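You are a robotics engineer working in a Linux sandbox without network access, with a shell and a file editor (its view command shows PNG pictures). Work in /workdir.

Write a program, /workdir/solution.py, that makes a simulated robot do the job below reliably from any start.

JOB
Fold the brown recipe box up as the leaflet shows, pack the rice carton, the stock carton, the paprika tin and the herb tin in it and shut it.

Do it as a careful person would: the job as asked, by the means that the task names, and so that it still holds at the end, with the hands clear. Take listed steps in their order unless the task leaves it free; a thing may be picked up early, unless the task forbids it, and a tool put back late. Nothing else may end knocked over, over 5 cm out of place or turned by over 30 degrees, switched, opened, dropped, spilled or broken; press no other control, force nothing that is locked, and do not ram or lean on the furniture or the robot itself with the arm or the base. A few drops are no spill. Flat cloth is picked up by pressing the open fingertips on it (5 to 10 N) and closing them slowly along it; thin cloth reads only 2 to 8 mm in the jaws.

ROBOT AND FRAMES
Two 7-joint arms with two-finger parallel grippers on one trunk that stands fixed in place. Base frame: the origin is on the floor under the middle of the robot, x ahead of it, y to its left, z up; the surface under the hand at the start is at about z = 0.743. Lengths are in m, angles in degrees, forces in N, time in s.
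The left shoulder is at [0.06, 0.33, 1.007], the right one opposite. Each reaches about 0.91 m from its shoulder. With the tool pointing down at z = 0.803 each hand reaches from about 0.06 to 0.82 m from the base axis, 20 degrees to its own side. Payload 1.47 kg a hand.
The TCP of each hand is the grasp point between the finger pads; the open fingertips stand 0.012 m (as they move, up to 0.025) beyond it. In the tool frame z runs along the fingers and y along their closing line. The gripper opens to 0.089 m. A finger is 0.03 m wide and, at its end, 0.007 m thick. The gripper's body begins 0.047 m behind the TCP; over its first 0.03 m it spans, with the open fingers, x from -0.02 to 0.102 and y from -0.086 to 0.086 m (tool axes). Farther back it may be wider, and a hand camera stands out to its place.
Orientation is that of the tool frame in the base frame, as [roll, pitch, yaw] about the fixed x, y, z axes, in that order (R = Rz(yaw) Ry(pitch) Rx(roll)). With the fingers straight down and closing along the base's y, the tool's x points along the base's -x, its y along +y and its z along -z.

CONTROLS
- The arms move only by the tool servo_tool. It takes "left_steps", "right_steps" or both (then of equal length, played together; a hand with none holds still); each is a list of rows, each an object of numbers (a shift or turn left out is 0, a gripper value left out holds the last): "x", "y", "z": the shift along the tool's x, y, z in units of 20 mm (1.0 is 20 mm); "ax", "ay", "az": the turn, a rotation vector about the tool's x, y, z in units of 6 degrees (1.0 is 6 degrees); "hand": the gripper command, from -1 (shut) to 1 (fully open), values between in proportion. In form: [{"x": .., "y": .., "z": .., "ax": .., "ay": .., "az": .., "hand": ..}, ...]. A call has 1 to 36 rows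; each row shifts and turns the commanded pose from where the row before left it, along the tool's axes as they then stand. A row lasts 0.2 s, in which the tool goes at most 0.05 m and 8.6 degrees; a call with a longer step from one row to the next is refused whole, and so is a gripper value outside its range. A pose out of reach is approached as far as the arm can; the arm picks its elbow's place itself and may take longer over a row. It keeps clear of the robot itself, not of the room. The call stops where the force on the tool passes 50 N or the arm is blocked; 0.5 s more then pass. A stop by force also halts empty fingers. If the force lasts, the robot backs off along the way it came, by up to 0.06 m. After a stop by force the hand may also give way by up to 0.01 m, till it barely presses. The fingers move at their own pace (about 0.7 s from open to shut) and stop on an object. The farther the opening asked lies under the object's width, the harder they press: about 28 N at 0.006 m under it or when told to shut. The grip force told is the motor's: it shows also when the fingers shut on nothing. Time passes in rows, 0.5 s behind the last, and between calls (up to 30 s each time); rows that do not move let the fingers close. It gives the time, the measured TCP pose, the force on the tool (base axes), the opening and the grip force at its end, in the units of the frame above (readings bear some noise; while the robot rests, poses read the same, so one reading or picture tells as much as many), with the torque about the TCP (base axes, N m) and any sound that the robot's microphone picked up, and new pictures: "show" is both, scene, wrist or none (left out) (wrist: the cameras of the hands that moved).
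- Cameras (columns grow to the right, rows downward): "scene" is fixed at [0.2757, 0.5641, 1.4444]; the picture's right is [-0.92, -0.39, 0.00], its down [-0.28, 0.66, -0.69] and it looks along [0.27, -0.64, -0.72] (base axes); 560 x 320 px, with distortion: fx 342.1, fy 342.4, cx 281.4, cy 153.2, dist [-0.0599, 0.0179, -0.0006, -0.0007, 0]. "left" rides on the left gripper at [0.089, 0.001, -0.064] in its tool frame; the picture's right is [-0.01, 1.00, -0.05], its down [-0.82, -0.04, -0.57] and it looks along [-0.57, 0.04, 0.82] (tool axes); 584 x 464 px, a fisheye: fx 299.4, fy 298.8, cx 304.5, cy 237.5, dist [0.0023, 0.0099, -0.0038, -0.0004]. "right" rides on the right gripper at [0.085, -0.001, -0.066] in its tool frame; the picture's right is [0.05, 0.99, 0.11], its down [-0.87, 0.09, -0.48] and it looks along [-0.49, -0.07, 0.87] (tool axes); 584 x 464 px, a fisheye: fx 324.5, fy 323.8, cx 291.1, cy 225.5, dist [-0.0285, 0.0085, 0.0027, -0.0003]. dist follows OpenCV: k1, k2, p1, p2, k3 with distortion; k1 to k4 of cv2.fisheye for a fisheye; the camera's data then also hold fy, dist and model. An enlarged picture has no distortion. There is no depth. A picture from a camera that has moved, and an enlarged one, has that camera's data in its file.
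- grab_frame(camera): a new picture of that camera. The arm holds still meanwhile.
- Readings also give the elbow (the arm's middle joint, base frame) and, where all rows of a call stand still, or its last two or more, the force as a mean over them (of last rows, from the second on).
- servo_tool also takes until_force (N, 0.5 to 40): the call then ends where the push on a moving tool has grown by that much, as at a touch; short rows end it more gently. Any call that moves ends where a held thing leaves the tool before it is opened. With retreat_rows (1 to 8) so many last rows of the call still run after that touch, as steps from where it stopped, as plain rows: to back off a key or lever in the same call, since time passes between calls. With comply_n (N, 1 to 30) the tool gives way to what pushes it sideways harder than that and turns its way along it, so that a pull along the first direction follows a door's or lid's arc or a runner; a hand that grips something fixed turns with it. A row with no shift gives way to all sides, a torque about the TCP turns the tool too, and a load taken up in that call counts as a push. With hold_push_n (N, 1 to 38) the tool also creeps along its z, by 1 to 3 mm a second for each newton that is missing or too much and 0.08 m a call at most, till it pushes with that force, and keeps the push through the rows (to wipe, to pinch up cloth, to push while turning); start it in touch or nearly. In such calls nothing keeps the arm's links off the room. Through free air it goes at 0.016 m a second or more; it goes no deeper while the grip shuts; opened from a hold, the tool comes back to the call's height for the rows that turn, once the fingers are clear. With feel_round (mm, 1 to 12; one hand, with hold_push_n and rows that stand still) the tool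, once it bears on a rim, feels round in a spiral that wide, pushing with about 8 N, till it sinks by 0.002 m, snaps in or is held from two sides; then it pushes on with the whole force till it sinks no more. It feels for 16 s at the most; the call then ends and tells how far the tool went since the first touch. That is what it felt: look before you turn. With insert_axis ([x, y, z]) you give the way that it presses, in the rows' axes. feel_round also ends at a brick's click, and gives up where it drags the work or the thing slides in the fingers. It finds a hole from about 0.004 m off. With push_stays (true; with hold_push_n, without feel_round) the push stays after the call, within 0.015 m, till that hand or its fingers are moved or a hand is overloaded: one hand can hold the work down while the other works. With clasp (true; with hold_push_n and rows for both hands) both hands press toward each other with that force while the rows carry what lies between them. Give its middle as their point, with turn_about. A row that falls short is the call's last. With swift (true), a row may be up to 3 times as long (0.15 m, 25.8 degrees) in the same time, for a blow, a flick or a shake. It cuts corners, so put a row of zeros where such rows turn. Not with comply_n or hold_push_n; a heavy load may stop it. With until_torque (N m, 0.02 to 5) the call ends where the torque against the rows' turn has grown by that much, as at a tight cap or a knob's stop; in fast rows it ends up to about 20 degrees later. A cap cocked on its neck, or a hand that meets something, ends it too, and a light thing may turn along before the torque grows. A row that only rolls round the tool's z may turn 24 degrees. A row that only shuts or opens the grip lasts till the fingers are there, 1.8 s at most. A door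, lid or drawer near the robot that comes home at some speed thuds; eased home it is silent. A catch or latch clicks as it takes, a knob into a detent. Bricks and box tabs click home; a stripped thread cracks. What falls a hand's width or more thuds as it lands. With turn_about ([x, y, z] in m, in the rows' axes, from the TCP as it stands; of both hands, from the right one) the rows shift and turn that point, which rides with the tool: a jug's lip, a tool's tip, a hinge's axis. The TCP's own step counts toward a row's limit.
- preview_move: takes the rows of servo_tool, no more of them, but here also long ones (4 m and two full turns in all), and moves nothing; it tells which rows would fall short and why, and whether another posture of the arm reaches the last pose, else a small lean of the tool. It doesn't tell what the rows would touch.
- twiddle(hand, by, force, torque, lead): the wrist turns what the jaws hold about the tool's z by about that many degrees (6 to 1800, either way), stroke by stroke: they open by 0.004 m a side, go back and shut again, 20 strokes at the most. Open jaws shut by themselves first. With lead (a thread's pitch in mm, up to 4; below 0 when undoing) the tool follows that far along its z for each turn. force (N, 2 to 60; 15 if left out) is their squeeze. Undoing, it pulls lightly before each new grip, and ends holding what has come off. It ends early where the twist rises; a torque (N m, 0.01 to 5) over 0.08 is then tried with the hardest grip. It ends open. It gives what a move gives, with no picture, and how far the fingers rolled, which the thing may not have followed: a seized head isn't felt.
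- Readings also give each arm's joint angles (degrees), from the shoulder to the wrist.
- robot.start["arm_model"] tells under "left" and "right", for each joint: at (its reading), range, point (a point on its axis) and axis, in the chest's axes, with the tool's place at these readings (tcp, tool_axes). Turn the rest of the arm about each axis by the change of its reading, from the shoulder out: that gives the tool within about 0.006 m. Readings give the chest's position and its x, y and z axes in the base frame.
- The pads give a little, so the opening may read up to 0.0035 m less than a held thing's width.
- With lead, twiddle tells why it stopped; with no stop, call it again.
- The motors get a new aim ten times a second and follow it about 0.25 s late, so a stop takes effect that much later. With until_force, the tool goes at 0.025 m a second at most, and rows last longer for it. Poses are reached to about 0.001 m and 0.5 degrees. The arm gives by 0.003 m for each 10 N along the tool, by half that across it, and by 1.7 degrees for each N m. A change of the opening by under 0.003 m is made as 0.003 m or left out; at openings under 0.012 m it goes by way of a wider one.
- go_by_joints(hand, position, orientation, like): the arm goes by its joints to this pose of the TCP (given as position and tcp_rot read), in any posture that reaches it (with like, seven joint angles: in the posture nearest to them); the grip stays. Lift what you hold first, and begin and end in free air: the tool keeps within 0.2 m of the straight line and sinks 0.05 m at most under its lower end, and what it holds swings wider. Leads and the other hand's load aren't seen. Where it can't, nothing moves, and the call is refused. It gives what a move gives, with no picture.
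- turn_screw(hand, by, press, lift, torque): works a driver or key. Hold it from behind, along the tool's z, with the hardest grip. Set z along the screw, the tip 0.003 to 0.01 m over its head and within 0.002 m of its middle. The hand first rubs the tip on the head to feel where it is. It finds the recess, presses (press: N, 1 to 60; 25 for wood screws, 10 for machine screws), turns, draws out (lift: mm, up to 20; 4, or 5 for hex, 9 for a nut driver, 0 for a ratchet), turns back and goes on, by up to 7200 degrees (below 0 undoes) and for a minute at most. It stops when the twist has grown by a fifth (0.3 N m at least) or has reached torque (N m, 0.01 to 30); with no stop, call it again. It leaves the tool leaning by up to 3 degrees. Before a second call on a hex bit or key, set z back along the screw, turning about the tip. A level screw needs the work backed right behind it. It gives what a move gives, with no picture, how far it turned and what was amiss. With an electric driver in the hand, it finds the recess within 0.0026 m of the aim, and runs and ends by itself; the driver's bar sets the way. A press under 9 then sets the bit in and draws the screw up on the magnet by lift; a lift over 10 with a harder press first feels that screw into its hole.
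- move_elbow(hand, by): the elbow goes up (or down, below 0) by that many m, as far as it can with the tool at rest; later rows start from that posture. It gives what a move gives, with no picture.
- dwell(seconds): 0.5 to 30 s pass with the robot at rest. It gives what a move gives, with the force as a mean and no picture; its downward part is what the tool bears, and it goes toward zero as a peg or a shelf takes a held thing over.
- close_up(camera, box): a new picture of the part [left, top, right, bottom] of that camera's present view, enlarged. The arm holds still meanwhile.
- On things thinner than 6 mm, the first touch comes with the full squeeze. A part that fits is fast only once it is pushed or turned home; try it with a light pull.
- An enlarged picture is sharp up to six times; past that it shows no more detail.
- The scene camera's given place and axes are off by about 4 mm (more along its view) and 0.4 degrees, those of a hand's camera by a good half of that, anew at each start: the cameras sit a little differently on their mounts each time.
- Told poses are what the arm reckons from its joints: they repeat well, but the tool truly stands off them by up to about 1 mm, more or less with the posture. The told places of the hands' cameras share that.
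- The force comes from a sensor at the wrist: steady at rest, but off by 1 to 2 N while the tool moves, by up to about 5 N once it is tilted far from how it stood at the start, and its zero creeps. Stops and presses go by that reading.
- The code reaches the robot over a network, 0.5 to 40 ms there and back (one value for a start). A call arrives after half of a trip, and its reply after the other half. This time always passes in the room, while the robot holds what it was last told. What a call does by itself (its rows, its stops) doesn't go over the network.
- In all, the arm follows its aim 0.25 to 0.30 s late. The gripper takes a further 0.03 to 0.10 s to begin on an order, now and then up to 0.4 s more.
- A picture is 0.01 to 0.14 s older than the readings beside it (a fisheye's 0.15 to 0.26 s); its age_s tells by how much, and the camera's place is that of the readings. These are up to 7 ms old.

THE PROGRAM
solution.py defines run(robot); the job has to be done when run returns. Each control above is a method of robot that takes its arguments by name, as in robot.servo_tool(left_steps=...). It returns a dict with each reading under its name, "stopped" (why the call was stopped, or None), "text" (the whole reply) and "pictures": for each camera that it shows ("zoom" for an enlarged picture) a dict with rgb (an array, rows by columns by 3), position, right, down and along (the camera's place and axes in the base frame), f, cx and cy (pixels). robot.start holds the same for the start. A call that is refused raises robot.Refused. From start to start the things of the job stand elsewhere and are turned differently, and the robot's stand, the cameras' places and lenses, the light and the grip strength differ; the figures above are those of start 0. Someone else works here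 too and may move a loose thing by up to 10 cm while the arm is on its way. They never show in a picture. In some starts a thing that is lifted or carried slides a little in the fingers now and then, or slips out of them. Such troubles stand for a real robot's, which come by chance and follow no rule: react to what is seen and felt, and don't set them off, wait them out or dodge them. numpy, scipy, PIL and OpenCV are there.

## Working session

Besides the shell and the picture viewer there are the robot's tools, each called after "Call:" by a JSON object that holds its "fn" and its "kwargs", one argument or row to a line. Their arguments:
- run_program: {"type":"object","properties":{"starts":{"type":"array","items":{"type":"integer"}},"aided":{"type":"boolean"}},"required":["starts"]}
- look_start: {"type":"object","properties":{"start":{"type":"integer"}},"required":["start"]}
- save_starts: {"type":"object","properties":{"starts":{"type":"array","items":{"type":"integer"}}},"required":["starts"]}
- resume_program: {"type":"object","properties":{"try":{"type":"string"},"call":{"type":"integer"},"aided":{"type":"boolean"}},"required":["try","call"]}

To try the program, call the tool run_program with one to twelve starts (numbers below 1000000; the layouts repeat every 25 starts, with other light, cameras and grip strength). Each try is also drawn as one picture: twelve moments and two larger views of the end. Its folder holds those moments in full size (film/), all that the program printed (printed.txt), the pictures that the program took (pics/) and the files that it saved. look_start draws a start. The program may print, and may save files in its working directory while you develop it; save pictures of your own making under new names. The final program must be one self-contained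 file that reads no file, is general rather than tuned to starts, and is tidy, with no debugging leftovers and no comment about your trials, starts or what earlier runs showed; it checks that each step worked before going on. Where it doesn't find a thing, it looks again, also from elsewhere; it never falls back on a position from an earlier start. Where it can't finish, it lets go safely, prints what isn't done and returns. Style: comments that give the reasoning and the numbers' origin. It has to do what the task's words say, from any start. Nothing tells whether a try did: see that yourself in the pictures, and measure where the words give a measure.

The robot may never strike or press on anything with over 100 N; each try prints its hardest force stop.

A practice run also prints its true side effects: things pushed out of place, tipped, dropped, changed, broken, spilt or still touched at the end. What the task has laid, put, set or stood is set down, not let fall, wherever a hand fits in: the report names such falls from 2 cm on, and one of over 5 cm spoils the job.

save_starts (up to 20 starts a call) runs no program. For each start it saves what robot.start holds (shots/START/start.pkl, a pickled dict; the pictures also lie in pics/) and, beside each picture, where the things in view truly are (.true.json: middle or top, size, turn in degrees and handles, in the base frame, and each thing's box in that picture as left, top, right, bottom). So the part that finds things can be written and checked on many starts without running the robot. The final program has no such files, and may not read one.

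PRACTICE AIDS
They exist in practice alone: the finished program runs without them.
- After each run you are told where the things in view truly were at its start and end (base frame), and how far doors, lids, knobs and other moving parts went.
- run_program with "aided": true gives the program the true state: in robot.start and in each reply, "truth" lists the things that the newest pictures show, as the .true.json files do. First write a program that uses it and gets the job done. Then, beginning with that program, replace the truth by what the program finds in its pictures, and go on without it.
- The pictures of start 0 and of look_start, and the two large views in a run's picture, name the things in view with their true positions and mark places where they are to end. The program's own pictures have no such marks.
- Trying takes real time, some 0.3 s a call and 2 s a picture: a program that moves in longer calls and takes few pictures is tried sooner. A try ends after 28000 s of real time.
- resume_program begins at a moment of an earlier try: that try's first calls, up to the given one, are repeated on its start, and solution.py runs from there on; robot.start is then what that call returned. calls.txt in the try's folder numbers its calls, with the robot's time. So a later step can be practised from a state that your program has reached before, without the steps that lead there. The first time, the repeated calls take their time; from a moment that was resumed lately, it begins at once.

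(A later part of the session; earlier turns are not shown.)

```bash
cd /workdir && cat src/f_fold.py src/g_run.py
```

```text
# ---------------------------------------------------------------- laying the blank out

# Card cannot be lifted off a table. Its front wall is slid this far over the edge, which
# leaves the floor 20 mm and more inside it.
OVERHANG = 0.038
# The pinching and holding hands have most room and reach with the box this far ahead.
WORK_X = 0.48


def work_places(bench):
    """The blank square to the table's edge and overhanging it, and the place for the later folds."""
    box, table = bench.box, bench.table
    ahead = vec(cos(table.heading), sin(table.heading), 0)
    x = (table.front + box.width / 2 + box.height - OVERHANG) / ahead[0]
    leftward = np.cross(UP, ahead)
    off_middle = (table.depth(vec(x, 0), slice(2, 3)) - table.depth(vec(x, 0), slice(1, 2))) / 2
    at_edge = vec(x, 0, bench.level) + leftward * np.clip(off_middle, -0.04, 0.04)
    return box.moved(at_edge, table.heading), box.moved(at_edge + ahead * max(0.0, WORK_X - x), table.heading)


def on_the_way(bench, goal, share):
    """The blank part of the way to a goal. It turns about the middle of its whole outline, and
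    gives way toward the robot where it would touch the leaflet."""
    box = bench.box
    middle = vec(0, box.width / 2, 0)
    heading = box.heading + share * wrap(goal.heading - box.heading)
    place = (1 - share) * (box.origin + box.axes @ middle) + share * (goal.origin + goal.axes @ middle)
    origin = place - turn(UP, heading - 90) @ middle
    room = bench.table.depth(np.vstack(box.moved(origin, heading).outlines()), slice(3, 4)).min()
    return box.moved(origin + vec(*bench.table.edges[3][0], 0) * max(0.0, 0.01 * sin(180 * share) - room), heading)


def clear_the_way(bench):
    """Sets aside the goods that the blank would sweep, or that lie where a hand comes in low:
    up to 9 cm beyond the side flaps' ends."""
    at_edge, later = work_places(bench)
    outlines = sum((on_the_way(bench, at_edge, share).outlines() for share in np.linspace(0, 1, 30)), [])
    length, width, height = later.size
    outlines.append(np.array([box.at(hand, length / 2 + out, back, 0) for box in (at_edge, later) for hand in HANDS
                              for out, back in ((2 * height + 0.08, -0.11), (2 * height + 0.08, 0.01),
                                                (2 * height + 0.01, width / 2 + 0.045), (0, width / 2 + 0.045))]))
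    for name, item in list(bench.items.items()):
        if (footprint(outlines, 0.004) & footprint([item.outline()])).any():
            set_aside(bench, name, footprint(outlines, 0.012))


def slide(bench, goal):
    """Two fingertips press on the blank, left and right of its middle, and carry it along:
    rubber grips card better than the table does."""
    arms, box = bench.arms, bench.box
    angle = wrap(goal.heading - box.heading)
    middle = box.at("left", 0, 0.02, 0)
    pair = box.moved(middle, -angle / 2)
    bench.go({hand: pair.pose(hand, pair.at(hand, 0.118, 0, CARD + 0.004), spin=35) for hand in HANDS}, 0.05)
    for hand in HANDS:
        bench.press_down(hand, 14, 0.015)
    # The arms and the rubber give, so the card lags by some millimetres.
    shift = goal.at("left", 0, 0.02, 0) - middle
    shift += unit(shift + 1e-9) * min(0.004, np.linalg.norm(shift))
    angle += np.clip(angle, -1.5, 1.5)
    shares = sweep(0, 1, min(0.2, 0.012 / (np.linalg.norm(shift) + 0.002 * abs(angle))))
    arms.play({hand: [arms.aim[hand].turned(middle, UP, share * angle).moved(share * shift) for share in shares]
               for hand in HANDS})
    arms.play({hand: [arms.aim[hand].moved(UP * 0.02)] for hand in HANDS})
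    bench.box = goal


def look_down(bench):
    """Finds the flat blank, whichever way it is turned."""
    x, y, _ = bench.box.at("left", 0, 0.04, 0)
    bench.go({hand: bench.overhead(hand, x - 0.07, 0.15 - SIDE[hand] * y, 20).moved(-UP * 0.08) for hand in HANDS})
    return bench.locate(HANDS)


def lay_out(bench):
    clear_the_way(bench)
    goal = work_places(bench)[0]
    for _ in range(10):
        box = look_down(bench)
        angle, (across, ahead, _) = abs(wrap(goal.heading - box.heading)), (box.origin - goal.origin) @ goal.axes
        if angle < 1.5 and abs(across) < 0.01 and abs(ahead) < 0.004:
            return
        # The two hands keep clear of each other over a turn of 50 degrees.
        slide(bench, on_the_way(bench, goal, 1 / np.ceil(angle / 50 + 1e-6)))
    raise Trouble("the flat box does not slide to the table's edge")


# ---------------------------------------------------------------- front and back walls

# A crease keeps about half of the angle that it is bent to, and a tenth more after 20 s of
# holding. The flat ears stop the front and back walls at 135 degrees, so these stay near 73.
SET_TIME = 22
LEAST_WALL = 67


def raise_back_wall(bench, hand):
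    """A press on the overhanging front wall tips the blank up like a seesaw. The hand goes under
    the lid's wing, the other holds the floor down, and lid and back wall swing over together."""
    arms, box, other = bench.arms, bench.box, OTHER[hand]
    length, width, height = box.size
    radius, outside = height + 0.6 * width, box.way(hand, 0.06, 0, 0)

    def under(angle):
        # Nearly level fingers, 40 mm in from the wing's end: the wing's own crease is weak.
        tip = box.at(hand, length / 2 - 0.051 + 0.85 * height, width / 2 + radius * cos(angle), radius * sin(angle))
        # The wrist trails toward the robot while the wing is far away.
        trail = np.interp(angle, (28, 75), (16, 0))
        pose = box.pose(hand, tip, (72 * cos(trail), -72 * sin(trail)), 100 + trail)
        return pose.backed(box.way(hand, 0, -sin(angle), cos(angle)))

    if box.folds.get("back", 0) < 40:
        overhang = -bench.table.depth(box.at(other, 0.03, -width / 2 - height, 0), slice(1))
        bench.go({other: bench.hover(other, 0.03, -width / 2 - height + 0.009 - FINGER_WIDTH / 2, (0, 0), 0),
                  hand: under(28).moved(outside)}, 0.07)
        # The finger overlaps the card by 9 mm and turns that lever by 30 degrees.
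        arms.shift(other, -UP * (0.006 + (overhang - 0.009) * 0.58), step=0.003)
        if arms.force(other)[2] < 0.8:
            return
        arms.move(hand, under(28))
        arms.shift(other, UP * 0.034, step=0.005)
    else:
        bench.go({hand: under(28).moved(outside)})
        arms.move(hand, under(28))
    # The holding hand leans back, out of the lid's way, and comes down on the still tilted floor.
    bench.go({other: bench.hover(other, 0.03, -0.034, (0, -46), 25, 0.025)}, 0.05)
    arms.shift(other, -UP * 0.024, step=0.008)
    bench.press_down(other, 32, 0.025)
    arms.move(hand, *[under(angle) for angle in sweep(28, 138, 7)])
    arms.wait(SET_TIME)
    arms.move(hand, *[under(angle) for angle in sweep(138, 62, 8)], under(62).moved(outside))
    # The wing keeps a little of its bend, which a fit would otherwise put down to the wall.
    box.folds.update({"back": 74, hand + " wing": 9})


def raise_front_wall(bench, extra, hand="right"):
    """The narrow side of the leaning fingers is a ramp under the overhanging edge, and carries
    the wall up and over. The other hand holds the floor right behind, so the box does not turn."""
    arms, box, other = bench.arms, bench.box, OTHER[hand]
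    _, width, height = box.size

    def below(angle):
        radius = np.interp(angle, (60, 110), (height, height - 0.012))
        beyond = np.interp(angle, (0, 60, 110), (0.030, 0.016, 0.0))
        pose = box.pose(hand, box.at(hand, 0.024, -width / 2 - radius * cos(angle) - CARD / 2 * sin(angle),
                                     CARD / 2 + radius * sin(angle) - CARD / 2 * cos(angle)), (0, -28), 180)
        return pose.moved(pose.axes @ vec(-FINGER_WIDTH / 2, 0, beyond))

    first, away = max(0.0, box.folds.get("front", 0) - 10), -box.axes[:, 1]
    bench.go({other: bench.hover(other, 0.015, 0.015, (25, 0), 270), hand: below(first).moved(away * 0.02)})
    bench.press_down(other, 30, 0.02)
    arms.move(hand, below(first), step=0.005)
    over = [below(angle).moved(-away * extra * angle / 132) for angle in sweep(first, 132, 8)]
    arms.move(hand, *over)
    arms.wait(SET_TIME)
    arms.move(hand, *over[:-5:-1], over[-4].moved(away * 0.055), step=0.01)
    box.folds["front"] = 72


def raise_walls(bench):
    for attempt in range(3):
        if bench.box.folds.get("back", 0) < LEAST_WALL:
            raise_back_wall(bench, "left" if bench.box.heading > 0 else "right")
            bench.look(folds=("back",))
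    for attempt in range(3):
        if bench.box.folds.get("front", 0) < LEAST_WALL <= bench.box.folds["back"]:
            raise_front_wall(bench, 0.003 + 0.005 * attempt)
            bench.look(folds=WALLS)
    if min(bench.box.folds.get(wall, 0) for wall in ("front", "back")) < LEAST_WALL - 4:
        raise Trouble("the front and back walls do not stay up")


# ---------------------------------------------------------------- the ears

def hold_front_wall(bench, hand):
    """Pinches the front wall, which sets it upright, takes the box to its place and holds it down."""
    arms, box, goal = bench.arms, bench.box, work_places(bench)[1]

    def pinch(box):
        return box.pose(hand, box.at(hand, box.length / 2 - 0.06, -box.width / 2, box.height - 0.03), spin=270)

    bench.go({hand: pinch(box).moved(box.way(hand, 0, -0.01, 0)).opened(0.05)})
    arms.move(hand, pinch(box).opened(0.02), pinch(box))
    arms.wait(0.4)
    if not 0.0015 < arms.measured(hand).opening < 0.008:
        raise Trouble("the front wall is not between the fingers")
    arms.move(hand, pinch(goal), step=0.01)
    bench.press_down(hand, 10, 0.012)
    bench.box = goal


def let_go(bench, hand):
    """Takes the weight off a pinch before opening it, so that the hand does not lurch down."""
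    arms = bench.arms
    arms.shift(hand, UP * np.clip(arms.measured(hand).p[2] - arms.aim[hand].p[2], 0, 0.008))
    arms.move(hand, arms.aim[hand].opened(0.045))


def fold_ear(bench, hand, wall, top, seconds):
    """Shut fingers, leaning outward over the flat side flap, push an ear round and into the box."""
    arms, box = bench.arms, bench.box
    end, tilt = (1, box.folds["back"] - 2) if wall == "back" else (-1, 90)
    up, inward = box.way(hand, 0, end * cos(tilt), sin(tilt)), box.way(hand, 0, -end * sin(tilt), cos(tilt))
    out = box.way(hand, 1, 0, 0)
    crease = box.at(hand, box.length / 2 - 0.0035, end * box.width / 2, CARD / 2) + 0.5 * box.height * up

    def behind(angle):
        tip = crease + (box.width / 2 - 0.0215) * (out * cos(angle) + inward * sin(angle))
        pose = box.pose(hand, tip, (52, -12) if wall == "back" else (48, 0), 90)
        return pose.backed(inward * cos(angle) - out * sin(angle), CARD / 2)

    bench.go({hand: behind(-20).moved(out * 0.05)}, 0.05)
    arms.move(hand, *[behind(angle) for angle in sweep(-35, top, 15)])
    arms.wait(seconds)
    arms.move(hand, *[behind(angle) for angle in sweep(top, 50, 20)], behind(50).moved(out * 0.05))
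    box.folds[f"{hand} {wall} ear"] = 87


def fold_ears(bench):
    """The front ears can be bent far enough to stay square at once. The back ones meet the floor
    sooner, because their wall leans, and are held for a while instead."""
    for hand in ("right", "left"):
        leaning = bench.box.folds["front"]
        hold_front_wall(bench, OTHER[hand])
        bench.box.folds["front"] = 90
        bench.look([hand])
        fold_ear(bench, hand, "front", 162, 1)
        fold_ear(bench, hand, "back", 148, 15)
        let_go(bench, OTHER[hand])
        bench.box.folds["front"] = leaning
        bench.look(folds=WALLS)


# ---------------------------------------------------------------- the side walls

def nudge_back_wall(bench, hand):
    """Folding the ears has pushed the back wall over. It is pulled upright by an ear, and then
    springs back by 12 degrees, to about the front wall's angle."""
    arms, box = bench.arms, bench.box

    def on_ear(wall, opening=0.0):
        # A point near the ear's end, 60 mm from the wall's crease and 60 degrees ahead of the wall.
        back, up = box.width / 2 + 0.06 * cos(wall + 60), 0.06 * sin(wall + 60)
        return box.pose(hand, box.at(hand, box.length / 2 - 0.002, back, up - 0.018), OFF_LID, opening=opening)

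    leaning = box.folds["back"]
    bench.go({hand: on_ear(leaning, 0.03)})
    arms.move(hand, on_ear(leaning))
    arms.move(hand, *[on_ear(wall) for wall in (*sweep(leaning, 90, 7), 84, 78)], step=0.004)
    arms.move(hand, on_ear(78, 0.03))
    box.folds["back"] = 77


def clamp_ears(bench, hand):
    """One pinch takes the raised ends of both ears of a side. Pushing them down pulls both walls
    upright, by a degree for each 1.1 mm. Past 90 degrees a wall is in the inner wall's way, and
    under 85 its ear holds that wall too high for the tabs to catch. So the pinch is taken as high
    as is needed for the middle of that range, and ends on the floor."""
    arms, box = bench.arms, bench.box
    angles = box.folds["front"], box.folds["back"]
    drop = (box.width / 2 - 0.005) * np.radians(min(88.3 - np.mean(angles), 90.3 - max(angles)))

    def on_ears(height, opening):
        return box.pose(hand, box.at(hand, box.length / 2 - 0.0035, 0, CARD + height), OFF_LID, 0, opening).backed(-UP)

    bench.go({hand: on_ears(drop, 0.036)})
    arms.move(hand, on_ears(drop, 0.0))
    if not 0.0015 < arms.measured(hand).opening < 0.008:
        raise Trouble("the ears are not between the fingers")
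    arms.move(hand, on_ears(-0.009, 0.0), step=0.003)
    # The front wall is seen edge-on from 85 degrees up, so the next fit has to start below that.
    box.folds.update(front=83, back=87)


def beneath_side(box, hand, angle):
    """Shut fingers behind the side flap as it stands up; they come upright as it does."""
    leaning = np.clip((88 - angle) / 45, 0, 1)
    radius = box.height + 0.007 + np.interp(angle, (20, 60), (box.height - 0.013, 0.45 * box.height))
    tip = box.at(hand, box.length / 2 + radius * cos(angle) + FINGER_END * (1 - leaning),
                 (0.0235 - box.width / 2) * leaning + (box.width / 2 - BEFORE_LID) * (1 - leaning),
                 CARD / 2 + radius * sin(angle))
    pose = box.pose(hand, tip, (48 * leaning, 0), 90 * leaning)
    return pose.backed(box.way(hand, -sin(angle), 0, cos(angle)), CARD / 2)


def on_inner_wall(box, hand, angle, distance):
    """A point of the inner wall's back as it rolls over; the 7 mm top strip takes most of the
    first 90 degrees."""
    out, top = box.way(hand, 1, 0, 0), min(0.85 * angle, 90)
    return (box.at(hand, box.length / 2, box.width / 2 - BEFORE_LID, CARD / 2 + box.height)
            + 0.007 * (UP * cos(top) - out * sin(top)) + distance * (UP * cos(angle) - out * sin(angle))
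            + CARD / 2 * (out * cos(angle) + UP * sin(angle)))


def stand_side_up(bench, hand):
    """The other hand lifts the box by what it holds, this one goes under the side flap, and the
    box is set down again. Shut fingers raise the flap and bend it over the ears. False if the
    box slid in the fingers or the flap was missed."""
    arms, box, other = bench.arms, bench.box, OTHER[hand]
    out, low, upright_zero = box.way(hand, 1, 0, 0), beneath_side(box, hand, 14), arms.zero[hand]
    bench.go({hand: low.moved(out * 0.035 + UP * 0.02)})
    level = arms.measured(other).opened(0.0)
    tilted = level.turned(box.at(other, box.length / 2, 0, 0), box.axes[:, 1], SIDE[other] * 4)
    arms.move(other, tilted.moved(UP * 0.02), step=0.005)
    arms.move(hand, low.moved(out * 0.025), low)
    arms.move(other, level, until_force=4)
    if arms.measured(other).p[2] > level.p[2] + 0.004 or arms.measured(other).opening < 0.0015:
        arms.shift(hand, out * 0.035)
        return False
    bench.press_down(other, 10, 0.012)
    arms.zero[hand] = upright_zero
    arms.move(hand, *[beneath_side(box, hand, angle) for angle in sweep(14, 90, 6)],
              *[box.pose(hand, on_inner_wall(box, hand, angle, np.interp(angle, (40, 80), (0.47 * box.height, 0.042)))
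                         + out * FINGER_END * np.interp(angle, (20, 45), (2, 1))) for angle in sweep(0, 80, 8)])
    # The bent flap pushes back with about 2 N.
    return np.linalg.norm(arms.force(hand)) > 0.9


def roll_side_in(bench, hand):
    """The fingers open astride the wall: the inner pad swings the inner wall down, and the outer
    one closes in once it is below the wall's top."""
    arms, box = bench.arms, bench.box
    out, hinge = box.way(hand, 1, 0, 0), box.at(hand, box.length / 2, 0, 0)

    def astride(angle):
        pad = on_inner_wall(box, hand, angle, np.interp(angle, (80, 115, 150), (0.036, 0.039, box.height - 0.0085)))
        pad = pad + UP * FINGER_END * max(0, cos(angle))
        opening = (hinge - pad) @ out + CARD / 2 + np.interp(angle, (105, 125), (0.013, 0.0))
        return box.pose(hand, pad + out * opening / 2, opening=opening)

    arms.move(hand, astride(80), step=0.004)
    for first, last in ((80, 105), (105, 160)):
        arms.move(hand, *[astride(angle) for angle in sweep(first, last, 6)])
        if np.linalg.norm(arms.force(hand)) > 15:
            arms.move(hand, *[astride(angle) for angle in sweep(last, 80, 10)], astride(80).opened(OPEN))
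            raise Trouble(f"the {hand} inner wall jams")
    # The tabs scrape along the floor over the last 20 degrees; a lift of 6 mm eases them.
    arms.move(hand, *[astride(angle).moved(UP * 0.0003 * (angle - 160)) for angle in sweep(160, 180, 4)])
    arms.move(hand, arms.aim[hand].opened(0.0))
    for _ in range(15):
        # Three layers of card, and the wall stays hooked.
        if arms.measured(hand).opening < 0.0105:
            break
        arms.shift(hand, UP * np.clip(arms.force(hand)[2] / 2500, -0.002, 0.002))
        arms.wait(0.6)
    if not 0.0075 < arms.measured(hand).opening < 0.0115:
        raise Trouble(f"the {hand} inner wall does not close on its ears")
    bench.press_down(hand, 8, 0.02)
    box.folds.update({f"{hand} {panel}": 90 for panel in ("outer", "top", "inner", "front ear", "back ear")})


def hold_side_wall(bench, hand):
    box = bench.box
    pinch = box.pose(hand, box.at(hand, box.length / 2 - 0.0035, box.width / 2 - BEFORE_LID, 0.018))
    bench.go({hand: pinch.opened(0.05)})
    bench.arms.move(hand, pinch)
    bench.press_down(hand, 8, 0.012)


def seat_tabs(bench, hand, clicks):
    """Lets go of the wall and presses on its top, harder and harder, until its two tabs have
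    clicked into the floor, which makes so many clicks in all. The hand then stays to hold the box."""
    arms, box = bench.arms, bench.box
    top = box.at(hand, box.length / 2 - 0.007, box.width / 2 - BEFORE_LID + 0.008, box.height + CARD)
    let_go(bench, hand)
    bench.go({hand: box.pose(hand, top + UP * 0.009)}, 0.09)
    for newtons in (25, 33, 40):
        bench.press_down(hand, newtons, 0.024)
        # Two clicks may sound as one; a wall that still stands on a tab is 3 mm too high.
        if arms.heard.count("click") + (arms.measured(hand).tip[2] < top[2] + 0.001) >= clicks:
            bench.press_down(hand, 10, 0.005)
            return
    raise Trouble(f"the tabs of the {hand} side wall are not in their slots")


def fold_sides(bench):
    """For the right wall the box is held by its left ears, for the left wall by the right wall."""
    for _ in range(3):
        if bench.box.folds["back"] < bench.box.folds["front"] - 2:
            nudge_back_wall(bench, "left")
            bench.look(folds=WALLS)
    clicks = {}
    for hand, hold in (("right", clamp_ears), ("left", hold_side_wall)):
        for attempt in range(5):
            unheld = dict(bench.box.folds)
            if attempt or hand == "right":
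                hold(bench, OTHER[hand])
            bench.look([hand], ("front",) * (hand == "right"), spin=270 if hand == "right" or attempt else 0)
            if bench.box.folds["front"] > 82.3 - attempt and stand_side_up(bench, hand):
                break
            let_go(bench, OTHER[hand])
            bench.box.folds = unheld
            bench.look(folds=WALLS)
        else:
            raise Trouble(f"the {hand} side flap does not come up")
        clicks[hand] = bench.arms.heard.count("click")
        roll_side_in(bench, hand)
        if hand == "right":
            let_go(bench, "left")
    seat_tabs(bench, "left", clicks["left"] + 2)
    seat_tabs(bench, "right", clicks["right"] + 4)
    bench.look(folds=WALLS)


# ---------------------------------------------------------------- the lid

WINGS = ("left wing", "right wing")


def fold_wing(bench, hand, top):
    """The other hand pinches the tuck flap from above, which steadies the lid and holds the box
    down. This one, nearly level, pushes the wing round and squeezes it against the lid."""
    arms, box, other = bench.arms, bench.box, OTHER[hand]
    length, width, height = box.size
    forward, out = box.way(hand, 0, -1, 0), box.way(hand, 1, 0, 0)
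    back = width / 2 + height * cos(box.folds["back"])
    crease = box.at(hand, length / 2 - 0.0112, back, height + 0.6 * width)

    def at(angle, astride=True):
        pad = (crease + 0.66 * height * (out * cos(angle) + forward * sin(angle))
               + CARD / 2 * (out * sin(angle) - forward * cos(angle))
               - forward * FINGER_END * np.interp(angle, (50, 90), (1, 0)))
        opening = astride * ((pad - crease) @ forward + CARD / 2 + np.interp(angle, (100, 125), (0.012, 0.0)))
        pose = box.pose(hand, pad - forward * opening / 2, (78, 0), 90, opening)
        return pose.moved(-pose.axes[:, 0] * FINGER_WIDTH / 2)

    pinch = box.pose(other, box.at(hand, 0.02, back, 1.9 * height + width - 0.028), (25, 0), 90)
    around = pinch.moved(-forward * 0.008).opened(0.06)
    bench.go({hand: at(-35, False).moved(out * 0.04), other: around}, 2 * height + width + 0.025)
    arms.move(other, around.opened(0.012), pinch)
    if arms.measured(other).opening < 0.0015:
        raise Trouble("the tuck flap is not between the fingers")
    bench.press_down(other, 14, 0.014)
    arms.move(hand, *[at(angle, False) for angle in sweep(-45, 85, 10)])
    arms.move(hand, at(85), step=0.005)
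    arms.move(hand, *[at(angle) for angle in sweep(85, top, 8)])
    arms.wait(0.6)
    arms.move(hand, *[at(angle) for angle in sweep(top, 60, 10)], at(60).moved(out * 0.06))
    arms.press(other, -UP, 1, 0.012, 0.008)
    arms.move(other, pinch.opened(0.012), around)
    arms.move(other, around.moved(UP * 0.06), around.moved(UP * 0.06 - out * 0.12 + forward * 0.12))
    box.folds[hand + " wing"] = 93


def fold_wings(bench):
    for hand in ("right", "left"):
        bench.look(folds=WALLS + WINGS)
        fold_wing(bench, hand, 171)


def tuck_in(bench, hand):
    """The hand pulls the lid down by its tuck flap, and the wings slide in. It bends the tuck
    down over the front wall and carries its tip up and over that wall, as the lid rises again.
    The other hand then presses the lid home. One of the two always holds the box down, for the
    goods creep into the tuck's way when it slides."""
    arms, box, other = bench.arms, bench.box, OTHER[hand]
    length, width, height = box.size
    lid, tuck = width - CARD, 0.9 * height
    # A push near the holding hand does not turn the box.
    near = length / 2 - 0.07

    def from_hinge(out, forward, up):
        return box.at(other, out, width / 2 - forward, CARD / 2 + height + up)

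    def finger(forward, up, lean=0, out=near):
        return box.pose(hand, from_hinge(out, forward + FINGER_WIDTH / 2, up), (0, -lean))

    def on_tuck(rise):
        # The top of the upright lid is only within reach of a hand that leans toward the robot.
        radius = lid + tuck - 0.018
        return finger(radius * cos(rise) - FINGER_WIDTH * np.interp(rise, (0, 25), (0.5, 1)),
                      radius * sin(rise) + CARD / 2, np.interp(rise, (60, 95), (0, 18)), near * (rise < 48) * (1 - rise / 48))

    def on_lid(rise):
        tip = from_hinge(length / 2 - 0.028, 0.7 * lid * cos(rise) - FINGER_WIDTH / 2, 0.7 * lid * sin(rise))
        return box.pose(other, tip, (45, 0), 180).backed(-UP)

    on_wall = box.pose(other, box.at(other, length / 2 + 0.002, 0, height + 0.004), (45, 0), 180, 0.012)
    first = max(55, 101 - box.folds["lid"])
    bench.go({other: on_wall.moved(box.way(other, 0.1, 0, 0.03)), hand: on_tuck(first).moved(box.way(hand, 0.15, -0.15 * sin(first), 0))})
    arms.move(other, on_wall, step=0.02)
    bench.press_down(other, 26, 0.022)
    # A pressing arm also pushes away from its shoulder; 5 mm back cancels that.
    arms.shift(other, box.way(other, 0, -0.005, 0))
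    arms.move(hand, on_tuck(first).moved(box.way(hand, 0.15, 0, 0)), *[on_tuck(rise) for rise in sweep(first + 5, 48, 5)])
    if np.linalg.norm(arms.force(hand)) > 3.2:
        raise Trouble("a wing of the lid has landed on a side wall")
    arms.move(hand, *[on_tuck(rise) for rise in sweep(48, 4, 4)])
    # The finger goes down past the tuck's tip and takes it along up, leaning so that it does not slip off.
    past = lid + tuck * cos(max(45, box.folds.get("tuck", 0) + 10))
    arms.move(hand, finger(past + 0.005, 0.002, 7), finger(past, -0.8 * tuck, 7), step=0.005)
    arms.move(hand, finger(past - 0.002, -0.4 * tuck, 5), finger(past - 0.15 * tuck, 0.005), step=0.003)
    arms.move(hand, finger(width - 0.02, 0.005), finger(width - 0.009, 0.003, 10), step=0.005)
    bench.press_down(hand, 14, 0.015)
    arms.play({hand: [arms.aim[hand].moved(box.way(hand, 0, -0.002, 0))],
               other: [on_wall.moved(box.way(other, 0.005, 0, 0.08)), on_lid(45)]})
    # At this rise the tuck's tip is 16 mm deep behind the wall.
    inside = np.degrees(np.arcsin((tuck - 0.016) / lid))
    arms.move(other, *[on_lid(rise) for rise in sweep(45, inside, 4)], step=0.007)
    arms.move(hand, finger(width - 0.008, 0.003, 10), finger(width + 0.02, 0.006, 10), step=0.007)
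    arms.move(other, *[on_lid(rise) for rise in sweep(inside, -7, 4)], until_force=12)
    arms.wait(3)
    rise = np.degrees(np.arcsin((arms.measured(other).p[2] - on_lid(0).p[2]) / (0.7 * lid)))
    arms.shift(other, UP * 0.02, step=0.005)
    return rise < 3


def lid_cover(bench):
    """The share of the box's two front corners at which the cameras see card at the rim's height,
    and not the dark inside or the goods: all of it under a shut lid, little under one that has sprung up."""
    bench.box.folds.update(front=90, back=90, lid=91, tuck=88)
    box, shares = bench.look(), []
    for hand, view in zip(HANDS, bench.latest[-2:]):
        corner = np.array([[box.at(hand, box.length / 2 - 0.016 - inward, back + 0.008 - box.width / 2, box.height + CARD)
                            for inward in np.linspace(0, 0.02, 11)] for back in np.linspace(0, 0.02, 11)])
        view.allow_for_shade()
        colour = view.sample(view.colour, view.project(corner))
        # Brown lies about as far above green in red as below it in blue.
        brown = np.abs(colour[..., 0] - colour[..., 1] - 0.45 * warmth(colour)) < 0.15
        shares.append(np.mean(brown & (warmth(colour) > 0.15)))
    return np.mean(shares)


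def shut_lid(bench):
    hand = "left" if bench.look(folds=WALLS + WINGS).origin[1] > 0 else "right"
    for _ in range(3):
        felt_level = tuck_in(bench, hand)
        cover = lid_cover(bench)
        if felt_level and cover > 0.85:
            return
        if cover > 0.5:
            raise Trouble("the lid stays ajar")
        # With its tuck outside, the lid springs back to this angle.
        bench.box.folds.update(lid=55, tuck=50)
    raise Trouble("the tuck flap does not go in")
# ---------------------------------------------------------------- the job

STEPS = (
    ("finding the box and the goods", Bench.survey),
    ("laying the flat box out", lay_out),
    ("raising the front and back walls", raise_walls),
    ("folding the ears in", fold_ears),
    ("rolling the side walls in", fold_sides),
    ("packing the goods", pack),
    ("folding the lid's wings", fold_wings),
    ("shutting the lid", shut_lid),
)


def run(robot):
    bench = Bench(robot)
    for number, (_, step) in enumerate(STEPS):
        try:
            step(bench)
        except (Trouble, robot.Refused) as trouble:
            bench.stand_clear()
            print(f"Stopped: {trouble}. Not done: {', '.join(name for name, _ in STEPS[number:])}.")
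            return
    print("The box is folded, packed and shut.")
```

```bash
cd /workdir && cat src/d_bench.py src/e_goods.py
```

```text
# ---------------------------------------------------------------- the bench

WALLS = ("front", "back")


class Bench:
    """The arms and cameras, and all that is known of the table, the box and the goods."""

    def __init__(self, robot):
        self.robot, self.arms = robot, Arms(robot)
        self.cameras = {hand: Camera() for hand in HANDS}
        self.table, self.items, self.packed, self.latest = None, {}, [], []
        # A middling mailer box on a surface at the stated height; the survey replaces all of it.
        self.box = Box((0.5, 0.0, 0.743), 0.0, (0.21, 0.136, 0.062))

    @property
    def level(self):
        return self.box.origin[2]

    def go(self, goals, height=0.1):
        """Takes hands to poses by way of a height above the table. They take turns if their
        cameras, which stand 0.1 m out from the fingers, would meet."""
        routes = {hand: self.arms.route(hand, goal, self.level + height) for hand, goal in goals.items()}
        left, right = ([pose.p + 0.1 * pose.axes[:, 0] for pose in poses] for poses in self.arms.fill(routes).values())
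        apart = np.linalg.norm(np.subtract(left, right), axis=1).min() > 0.06
        for turn_of in [routes] if apart else [{hand: routes[hand]} for hand in routes]:
            self.arms.play(turn_of)
        for hand in goals:
            self.arms.settle(hand)

    def hover(self, hand, out, back, lean, spin, up=CARD):
        """Shut fingers with their lowest corner 4 mm over a point of the box."""
        return self.box.pose(hand, self.box.at(hand, out, back, up), lean, spin).backed(-UP, 0.004)

    def press_down(self, hand, newtons, travel):
        if not self.arms.press(hand, -UP, newtons, travel, 0.006):
            raise Trouble(f"the {hand} hand found nothing to press on")

    def stand_clear(self):
        """Sets down what is carried, lets go of the card and draws the hands back along their
        fingers, as far as each of these moves can be made."""
        arms, failure = self.arms, contextlib.suppress(Trouble, self.robot.Refused)
        if arms.carrier:
            with failure:
                arms.move(arms.carrier, arms.aim[arms.carrier].moved(-UP * 0.1), until_force=3)
            arms.carrier = None
        for hand in HANDS:
            here = arms.measured(hand)
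            eased = here.opened(min(OPEN, here.opening + 0.012) if here.opening > 0.001 else 0.0)
            with failure:
                arms.move(hand, eased)
                arms.shift(hand, -0.08 * here.axes[:, 2], step=0.012)

    def views(self, hands=HANDS):
        self.latest = [View(self.robot.grab_frame(camera=hand)["pictures"][hand], self.cameras[hand]) for hand in hands]
        return self.latest

    def overhead(self, hand, x, y, spin):
        return Pose((x, -SIDE[hand] * y, self.level + 0.32), hand_axes(hand, (0, 0), spin), 0.0)

    def scan(self):
        """Pictures of the whole table. The cameras look outward, back, inward and ahead, so
        that nothing stays hidden and the errors of their mounts show."""
        views = []
        for place in ((0.55, 0.17, 90), (0.62, 0.17, 180), (0.55, 0.2, 270), (0.4, 0.17, 20)):
            self.go({hand: self.overhead(hand, *place) for hand in HANDS}, 0.29)
            views += self.views()
        return views

    def survey(self):
        for hand in HANDS:
            self.arms.reseat(hand, self.overhead(hand, 0.45, 0.27, 90))
        for _ in range(3):
            views = self.scan()
            balance(views, self.level)
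            self.box, share = fit_box(views, search_box(views, self.box, range(-180, 180, 5)), height_doubt=0.01)
            if share > 0.5:
                break
        else:
            raise Trouble("the flat box is not to be seen")
        self.feel_level()
        self.box, _ = fit_box(views, self.box, reaches=(0.005, 0.003), height_doubt=1e-5)
        for name in PRINTS:
            self.items[name] = measure_item(views, name, self.level) or self.search(name)
        covered = footprint(self.box.outlines(), 0.008) | footprint([i.outline() for i in self.items.values()], 0.025)
        self.table = Table(views, self.level, covered)

    def feel_level(self):
        """A touch on the flat card gives the table's height to half a millimetre."""
        hand = "left" if self.box.origin[1] > 0 else "right"
        tip = self.box.at(hand, 0, 0.02, 0.015)
        self.go({hand: Pose(tip + UP * tip_reach(0.0), hand_axes(hand, (0, 0), 20), 0.0),
                 OTHER[hand]: self.overhead(OTHER[hand], 0.42, 0.25, 20)}, 0.05)
        if not self.arms.move(hand, self.arms.aim[hand].moved(-UP * 0.025), step=0.002, until_force=3):
            raise Trouble("the table is not at the height that the cameras show")
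        self.box.origin[2] = self.arms.measured(hand).tip[2] - CARD + 0.0003
        self.arms.shift(hand, UP * 0.05)

    def search(self, name):
        for _ in range(2):
            item = measure_item(self.scan(), name, self.level)
            if item:
                return item
        raise Trouble(f"the {name} is not to be seen")

    def lookout(self, hand, spin):
        """The pose that puts the camera over the box's front corner on the hand's side. From
        there the walls stand out against the table; at spin 270 the lid is in view as well."""
        pose = self.box.pose(hand, self.box.at(hand, 0.21 if spin else 0.14, -0.09 if spin else -0.12, 0.17), spin=spin)
        return pose.moved(-0.088 * pose.axes[:, 0])

    def look(self, hands=HANDS, folds=(), spin=270):
        """Finds the box anew, with free hands."""
        self.go({hand: self.lookout(hand, spin) for hand in hands}, 0.11)
        return self.locate(hands, folds)

    def locate(self, hands, folds=()):
        """Fits the box where it should be. If it is not there, it is looked for all over the
        pictures, and then, if no hand holds anything, from other places."""
        views = self.views(hands)
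        box, share = fit_box(views, self.box, folds)
        busy = any(self.arms.measured(hand).opening > self.arms.aim[hand].opening + 0.0008 for hand in HANDS)
        for again in (False, True):
            if share > 0.6 or (again and (share > 0.4 or busy)):
                break
            views = self.scan() if again else views
            guess = search_box(views, self.box, self.box.heading + np.arange(-40, 41, 5))
            box, share = max((box, share), fit_box(views, guess, folds), key=lambda fit: fit[1])
        if share < 0.3:
            raise Trouble("the box does not look as it should")
        self.box = box
        return box


# ---------------------------------------------------------------- moving the goods

# Goods are carried just high enough to pass over the others, which are about 30 mm high.
LIFT = 0.042
# This far under an item's width is a firm hold short of the full squeeze.
SQUEEZE = 0.005
# The microphone sticks out 57 mm behind the fingers. To keep it off the lid and its wings, a
# hand leans forward by this much, or works this far in front of the back wall.
OFF_LID = (0, -8)
BEFORE_LID = 0.088


def reach_left(hand, pose):
    """How much farther the arm could stretch. By the arm's model the wrist joint lies 0.247 m
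    behind the TCP and 0.076 m off the tool's axis, and comes 0.637 m from the shoulder."""
    wrist = pose.p - 0.247 * pose.axes[:, 2] - vec(0.06, -SIDE[hand] * 0.33, 1.007)
    along = wrist @ pose.axes[:, 2]
    return 0.637 - np.hypot(along, np.linalg.norm(wrist - along * pose.axes[:, 2]) - 0.076)


def lid_room(box, pose):
    """Seen from above, the gap between the upright lid with its wings and the hand's camera,
    body, microphone and knuckles, which are taken as discs of 30 mm radius."""
    if "back" not in box.folds:
        return np.inf
    knuckle = 0.024 + 0.36 * pose.opening
    discs = vec((0.09, 0), (0.03, 0), (-0.03, 0), (0, knuckle), (0, -knuckle))
    across, back, _ = ((pose.p + at_height(discs, -0.09) @ pose.axes.T - box.origin) @ box.axes).T
    return np.hypot(np.maximum(np.abs(across) - box.length / 2 - 0.7 * box.height, 0), back - box.width / 2).min() - 0.03


def around_lid(bench, hand, goal, z):
    """A route at a height: straight if that clears the lid, else out to a lane beside the box,
    where the hand has room to turn, along it and in again."""
    route, box = bench.arms.route, bench.box
    room = [lid_room(box, pose) for pose in route(hand, goal, z)]
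    if min(room) > min(0.015, room[0] - 0.001):
        return route(hand, goal, z)
    out, lane = box.way(hand, 1, 0, 0), box.at(hand, box.length / 2 + box.height + 0.115, 0, 0)
    first, last = (pose.moved(out * max(0.0, (lane - pose.tip) @ out) + UP * max(0.0, z - pose.tip[2]))
                   for pose in (bench.arms.aim[hand], goal))
    return route(hand, first, z) + route(hand, last, z, first) + route(hand, goal, z, last)


def travel(bench, hand, goal):
    bench.arms.move(hand, *around_lid(bench, hand, goal, bench.level + 0.09))
    bench.arms.settle(hand)


def waiting(bench, hand):
    """The pose in which a hand is clear of all that the other does with the goods."""
    return Pose((0.4, -SIDE[hand] * 0.33, bench.level + 0.22), hand_axes(hand, (0, 0), 45), 0.0)


def overlap(a, b):
    """The area (square m) that two convex outlines share."""
    return cv2.intersectConvexConvex(*(cv2.convexHull(np.float32(outline[:, :2])) for outline in (a, b)))[0]


class Grasp:
    """How a hand holds an item: across its width, with the fingertips a depth below its top and
    a shift behind its middle, and leaning backward (against the item's heading)."""

    def __init__(self, hand, depth, lean=0.0, shift=0.0):
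        self.hand, self.depth, self.lean, self.shift = hand, depth, lean, shift

    def spin(self, item):
        return (-SIDE[self.hand] * item.heading + 45) % 360 - 45

    def pose(self, item, opening):
        """The TCP is the same for every opening, so opening and shutting do not drag the item."""
        ahead = vec(cos(item.heading), sin(item.heading), 0)
        axes = hand_axes(self.hand, -self.lean * ahead, self.spin(item))
        low = max(item.size[2] - self.depth, 0.005 + FINGER_WIDTH / 2 * abs(sin(self.lean)))
        return Pose(item.foot + UP * low - self.shift * ahead - axes[:, 2] * tip_reach(item.size[1]), axes, opening)

    def possible(self, bench, item):
        """In reach and clear of the lid. The last joint turns 175 degrees either way from where
        the camera faces away from the shoulder; 20 of them are left for the elbow's wandering."""
        inward = np.degrees(np.arctan2(0.33 + SIDE[self.hand] * item.foot[1], item.foot[0] - 0.06))
        pose = self.pose(item, item.size[1] + 0.02)
        return (abs(self.spin(item) + inward - 180) < 155 and reach_left(self.hand, pose) > 0.012
                and lid_room(bench.box, pose) > 0.01)

    def facing(self, bench, item):
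        """The item with that of its equal headings which needs least turning and leaves room
        for the fingers. None if there is no such heading."""
        things = [other.outline() for other in bench.items.values() if other.name != item.name]
        things += bench.box.outlines()[:1]
        headings = np.arange(0, 360, 15) if item.round else item.heading + np.array([0, 180])
        options = [option for option in (item.moved(item.foot, heading) for heading in headings)
                   if self.possible(bench, option) and not any(overlap(with_fingers(option)[1], thing) for thing in things)]
        return min(options, key=lambda option: abs(self.spin(option) - 45), default=None)


def nearer_hand(bench, item):
    return "right" if (item.foot - bench.box.origin * ("back" in bench.box.folds))[1] < 0 else "left"


def pick(bench, name, grasp):
    """Takes an item, after a last look from right above it. False if it has been moved or was
    not caught; bench.items then holds what is known of its place."""
    arms, hand, item = bench.arms, grasp.hand, grasp.facing(bench, bench.items[name])
    wide = min(OPEN, item.size[1] + 0.02)
    travel(bench, hand, grasp.pose(item, wide).moved(UP * 0.07))
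    views = bench.views([hand])
    seen = fit_item(views, item) or search_item(views, item)
    if not seen:
        travel(bench, hand, waiting(bench, hand))
    bench.items[name] = seen or bench.search(name)
    if not seen or np.linalg.norm(seen.foot - item.foot) > 0.02:
        return False
    item = seen.moved(seen.foot, item.heading + (0 if item.round else wrap(seen.heading - item.heading, 180)))
    if not grasp.possible(bench, item):
        return False
    around = grasp.pose(item, wide)
    arms.move(hand, around.moved(UP * 0.045), around.moved(UP * (grasp.depth + 0.008)), step=0.012)
    if not arms.move(hand, around, until_force=6):
        # The item may be a few millimetres narrower than it looks.
        for narrower in (0.0, 0.0031, 0.0062):
            arms.move(hand, around.opened(item.size[1] - narrower - SQUEEZE))
            if holding(arms, hand) and arms.reply[hand + "_grasp_force"] > 9:
                bench.items[name], arms.carrier = item, hand
                return True
        arms.move(hand, around)
    arms.shift(hand, UP * 0.06)
    return False


def holding(arms, hand):
    return arms.reply[hand + "_grasp_force"] > 5 and arms.measured(hand).opening > arms.aim[hand].opening + 0.0008


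def carry(bench, hand, path):
    """Carries the held item along a path. False if it slips out."""
    arms = bench.arms
    try:
        arms.move(hand, *path, step=0.025)
        arms.settle(hand)
    except Trouble:
        if holding(arms, hand):
            raise
    if not holding(arms, hand):
        arms.carrier = None
    return arms.carrier is not None


def release(arms, hand):
    arms.carrier = None
    arms.move(hand, arms.aim[hand].opened(arms.aim[hand].opening + 2 * SQUEEZE))
    arms.shift(hand, UP * 0.03, step=0.008)


def set_down(bench, grasp, goal, way_back):
    """Lowers the held item until it bears on its support and lets go. False if it slipped out,
    or if something is in the way; then it is taken back to where it stood."""
    arms, hand = bench.arms, grasp.hand
    down = grasp.pose(goal, arms.aim[hand].opening)
    arms.move(hand, down.moved(-UP * 0.004), until_force=3)
    arrived = holding(arms, hand) and arms.measured(hand).p[2] < down.p[2] + 0.016
    if arrived:
        bench.items[goal.name] = goal
    elif holding(arms, hand) and carry(bench, hand, way_back):
        arms.move(hand, grasp.pose(bench.items[goal.name], down.opening).moved(-UP * 0.004), until_force=3)
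    release(arms, hand)
    return arrived


def with_fingers(item):
    """Outlines of an item and of the room that the opened fingers need beside it."""
    fingers = Item("fingers", item.foot, item.heading, (FINGER_WIDTH, item.size[1] + 0.046, 0.0))
    return [item.outline(), fingers.outline()]


def free_spot(bench, grasp, item, taboo):
    """The nearest place for an item that is clear of the taboo cells, the table's edges and the
    other goods. One that an upright hand does not reach counts as far, for it has to be fetched."""
    others = [other for other in bench.items.values() if other.name != item.name]
    for_item = taboo | (bench.table.depth(MAP) < 0.012) | footprint(sum(map(with_fingers, others), []), 0.01)
    for_fingers = footprint([other.outline() for other in others], 0.01)
    middle, best = MAP[len(MAP) // 2, MAP.shape[1] // 2], (np.inf, None)
    for heading in bench.table.heading + np.arange(0, 360, 45):
        body, fingers = with_fingers(item.moved((*middle, bench.level), heading))
        clash = sum(cv2.filter2D(np.float32(cells_used), -1, np.float32(footprint([outline])))
                    for cells_used, outline in ((for_item, body), (for_fingers, fingers)))
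        spots = MAP[::2, ::2][clash[::2, ::2] < 0.5]
        distances = np.linalg.norm(spots - item.foot[:2], axis=1)
        for index in np.argsort(distances):
            goal = item.moved((*spots[index], bench.level), heading)
            cost = distances[index] + abs(grasp.spin(goal) - 45) / 9000
            if cost > best[0]:
                break
            if grasp.possible(bench, goal):
                cost += reach_left(grasp.hand, Grasp(grasp.hand, grasp.depth).pose(goal, 0.0)) < 0.018
                best = min(best, (cost, goal), key=lambda option: option[0])
    return best[1]


def parking(bench, name, taboo):
    """The most upright grasp that takes an item to a free spot, and that spot; leaning toward
    the robot adds reach. If the item is hemmed in, a neighbour goes first."""
    loose = [item for item in bench.items.values() if item.name not in bench.packed]
    for item in sorted(loose, key=lambda other: np.linalg.norm(other.foot - bench.items[name].foot)):
        for lean in (0, 12, -12, 24, -24, 36, -36, 48, -48):
            grasp = Grasp(nearer_hand(bench, item), 0.02, lean)
            goal = grasp.facing(bench, item) and free_spot(bench, grasp, item, taboo)
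            if goal:
                return grasp, goal
    raise Trouble(f"no hand can get the {name} to a free spot")


def set_aside(bench, name, taboo):
    for _ in range(6):
        grasp, goal = parking(bench, name, taboo)
        travel(bench, OTHER[grasp.hand], waiting(bench, OTHER[grasp.hand]))
        if pick(bench, goal.name, grasp):
            start = bench.arms.aim[grasp.hand]
            path = around_lid(bench, grasp.hand, grasp.pose(goal, start.opening).moved(UP * 0.02), start.tip[2] + LIFT)
            if carry(bench, grasp.hand, path) and set_down(bench, grasp, goal, path[::-1]) and goal.name == name:
                return
    raise Trouble(f"the {name} could not be moved aside")


def shove(bench, hand, item, shift):
    """Pushes a packed item sideways along the floor with the flat of the shut fingers."""
    arms, way = bench.arms, unit(shift)
    # The rib on the finger's back begins 9 mm up, so 15 mm below the top it is the rib that pushes.
    behind = item.foot + UP * (item.size[2] - 0.015) - way * (item.size[1] / 2 + finger_thickness(0.0))
    touching = bench.box.pose(hand, behind, (0, -12) if item.round else (0, 0))
    ready = touching.moved(-way * 0.004)
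    arms.move(hand, ready.moved(UP * 0.07), ready.moved(UP * 0.03), step=0.02)
    if not arms.move(hand, ready, until_force=5):
        arms.move(hand, touching.moved(shift), ready.moved(shift), step=0.004)
        bench.items[item.name] = item.moved(item.foot + shift, item.heading)
    arms.shift(hand, UP * 0.03)


def drag(bench, hand, item, shift):
    """Slides a packed item by a press on its top, so light that the box stays where it is."""
    arms, box = bench.arms, bench.box
    near_lid = (item.foot + shift - box.origin) @ box.axes[:, 1] > 0.005
    bench.go({hand: box.pose(hand, item.foot + UP * item.size[2], (0, -12 * near_lid)).backed(-UP, 0.008)})
    if arms.move(hand, arms.aim[hand].moved(-UP * 0.02), until_force=2):
        bench.press_down(hand, 4, 0.006)
        arms.shift(hand, shift + 0.001 * unit(shift), step=0.003)
        bench.items[item.name] = item.moved(item.foot + shift, item.heading)
    arms.shift(hand, UP * 0.02)


def berth(bench, name):
    """Where an item is set down in the box, the shift by which it is then pushed, and the depth
    of the grasp. The stock goes along one side wall, the tins beside it near the front and the
    back, the rice along the other side. Fingers need more room than the goods, so the first
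    three are set down with room to spare and then pushed up close. The rice comes last: one
    finger goes between the tins. 13 mm stay free at the sides for the lid's wings."""
    box, item = bench.box, bench.items[name]
    stock, rice = bench.items["stock carton"], bench.items["rice carton"]
    side, wall = nearer_hand(bench, stock), box.length / 2 - 0.0085
    tin = max(other.size[1] for other in bench.items.values() if other.round)

    def finger_room(goods, depth):
        return finger_thickness(box.height - goods.size[2] + depth) + 0.004

    spare = 2 * wall - 0.013 - stock.size[1] - tin - rice.size[1] - 0.004
    rice_depth = next((d for d in (0.018, 0.016, 0.014, 0.012) if finger_room(rice, d) < spare - 0.003), 0.010)
    gap = max(0.0, spare - finger_room(rice, rice_depth)) / 4
    if item is rice:
        depth, back = rice_depth, 0.002
        first = last = -wall + finger_room(rice, depth) + gap + rice.size[1] / 2
    elif item is stock:
        depth, back = 0.013, 0.002
        last = wall - 0.013 - gap - stock.size[1] / 2
        first = min(last, wall - finger_room(stock, depth) - 0.004 - stock.size[1] / 2)
    else:
        depth, room = 0.015, (box.width - item.size[1] - CARD) / 2
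        back = 0.007 - room if any(bench.items[other].round for other in bench.packed) else room - 0.004
        last = wall - 0.013 - 2 * gap - stock.size[1] - 0.001 - tin / 2
        first = min(last, last + gap - 0.018)
    return item.moved(box.at(side, first, back, CARD), box.heading), box.way(side, last - first, 0, 0), depth


def put_in(bench, name, grasp):
    """Carries the held item low over the table to the box's side, looks whether the box is still
    where it was, and takes the item over the wall to its berth."""
    hand, start = grasp.hand, bench.arms.aim[grasp.hand]

    def over():
        return grasp.pose(berth(bench, name)[0], start.opening).moved(UP * (bench.box.height + 0.015))

    beside = over().turned(over().p, UP, -SIDE[hand] * 25).moved(
        bench.box.at(hand, bench.box.length / 2 + 0.07, -0.025, CARD) - berth(bench, name)[0].foot)
    low = start.tip[2] + LIFT
    path = around_lid(bench, hand, beside.moved(UP * (low - beside.tip[2])), low) + [beside]
    if not carry(bench, hand, path):
        return False
    bench.locate([hand])
    return carry(bench, hand, [over()]) and set_down(bench, grasp, berth(bench, name)[0], [over()] + path[::-1])


def look_inside(bench, hand, names):
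    """Those of the named goods that are seen in the box, from right over its front wall. A place
    that is known to 2 or 3 mm from setting the item down is only replaced if it is clearly wrong."""
    box, inside = bench.box, []
    travel(bench, hand, box.pose(hand, box.at(hand, 0, box.width / 2 - 0.07, 0.13), OFF_LID))
    views = bench.views([hand])
    views[0].allow_for_shade()
    for name in names:
        known = bench.items[name]
        guess = known.moved((*known.foot[:2], bench.level + CARD), box.heading)
        seen = fit_item(views, guess) or search_item(views, guess)
        if seen and (np.abs((seen.foot - box.origin) @ box.axes) < np.array(box.size) / 2).all():
            inside.append(name)
            if np.linalg.norm(seen.foot - known.foot) > 0.006:
                bench.items[name] = seen
    return inside


def stow(bench, hand, name):
    """Brings an item that lies in the box to its final place."""
    goal, push, _ = berth(bench, name)
    for _ in range(3):
        item = bench.items[name]
        if np.linalg.norm(goal.foot - item.foot) > 0.006:
            drag(bench, hand, item, goal.foot - item.foot)
            look_inside(bench, hand, [name])
    if np.linalg.norm(push) > 0.002:
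        shove(bench, hand, bench.items[name], push)
    bench.packed.append(name)


def pack_item(bench, name):
    for _ in range(8):
        hand = nearer_hand(bench, bench.items[name])
        travel(bench, OTHER[hand], waiting(bench, OTHER[hand]))
        # One tin goes right by the upright lid, so tins are held leaning away from it.
        grasp = Grasp(hand, berth(bench, name)[2], *((10, 0.005) if bench.items[name].round else ()))
        if not grasp.facing(bench, bench.items[name]):
            set_aside(bench, name, footprint(bench.box.outlines(), 0.07))
        elif pick(bench, name, grasp):
            # What slips out of the fingers on the way may have fallen into the box, too.
            placed = put_in(bench, name, grasp)
            if look_inside(bench, hand, [name]) or placed:
                stow(bench, hand, name)
                return hand
    raise Trouble(f"the {name} could not be packed")


def pack(bench):
    for name in ("stock carton", "paprika tin", "herb tin", "rice carton"):
        hand = pack_item(bench, name)
    # The lid's tuck goes down behind the front wall, and goods creep that way whenever the box slides.
    box = bench.box
    look_inside(bench, hand, bench.packed)
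    for item in list(bench.items.values()):
        gap = ((item.outline() - box.origin) @ box.axes[:, 1]).min() + (box.width - CARD) / 2
        if gap < 0.008:
            drag(bench, hand, item, (0.015 - gap) * box.axes[:, 1])
```

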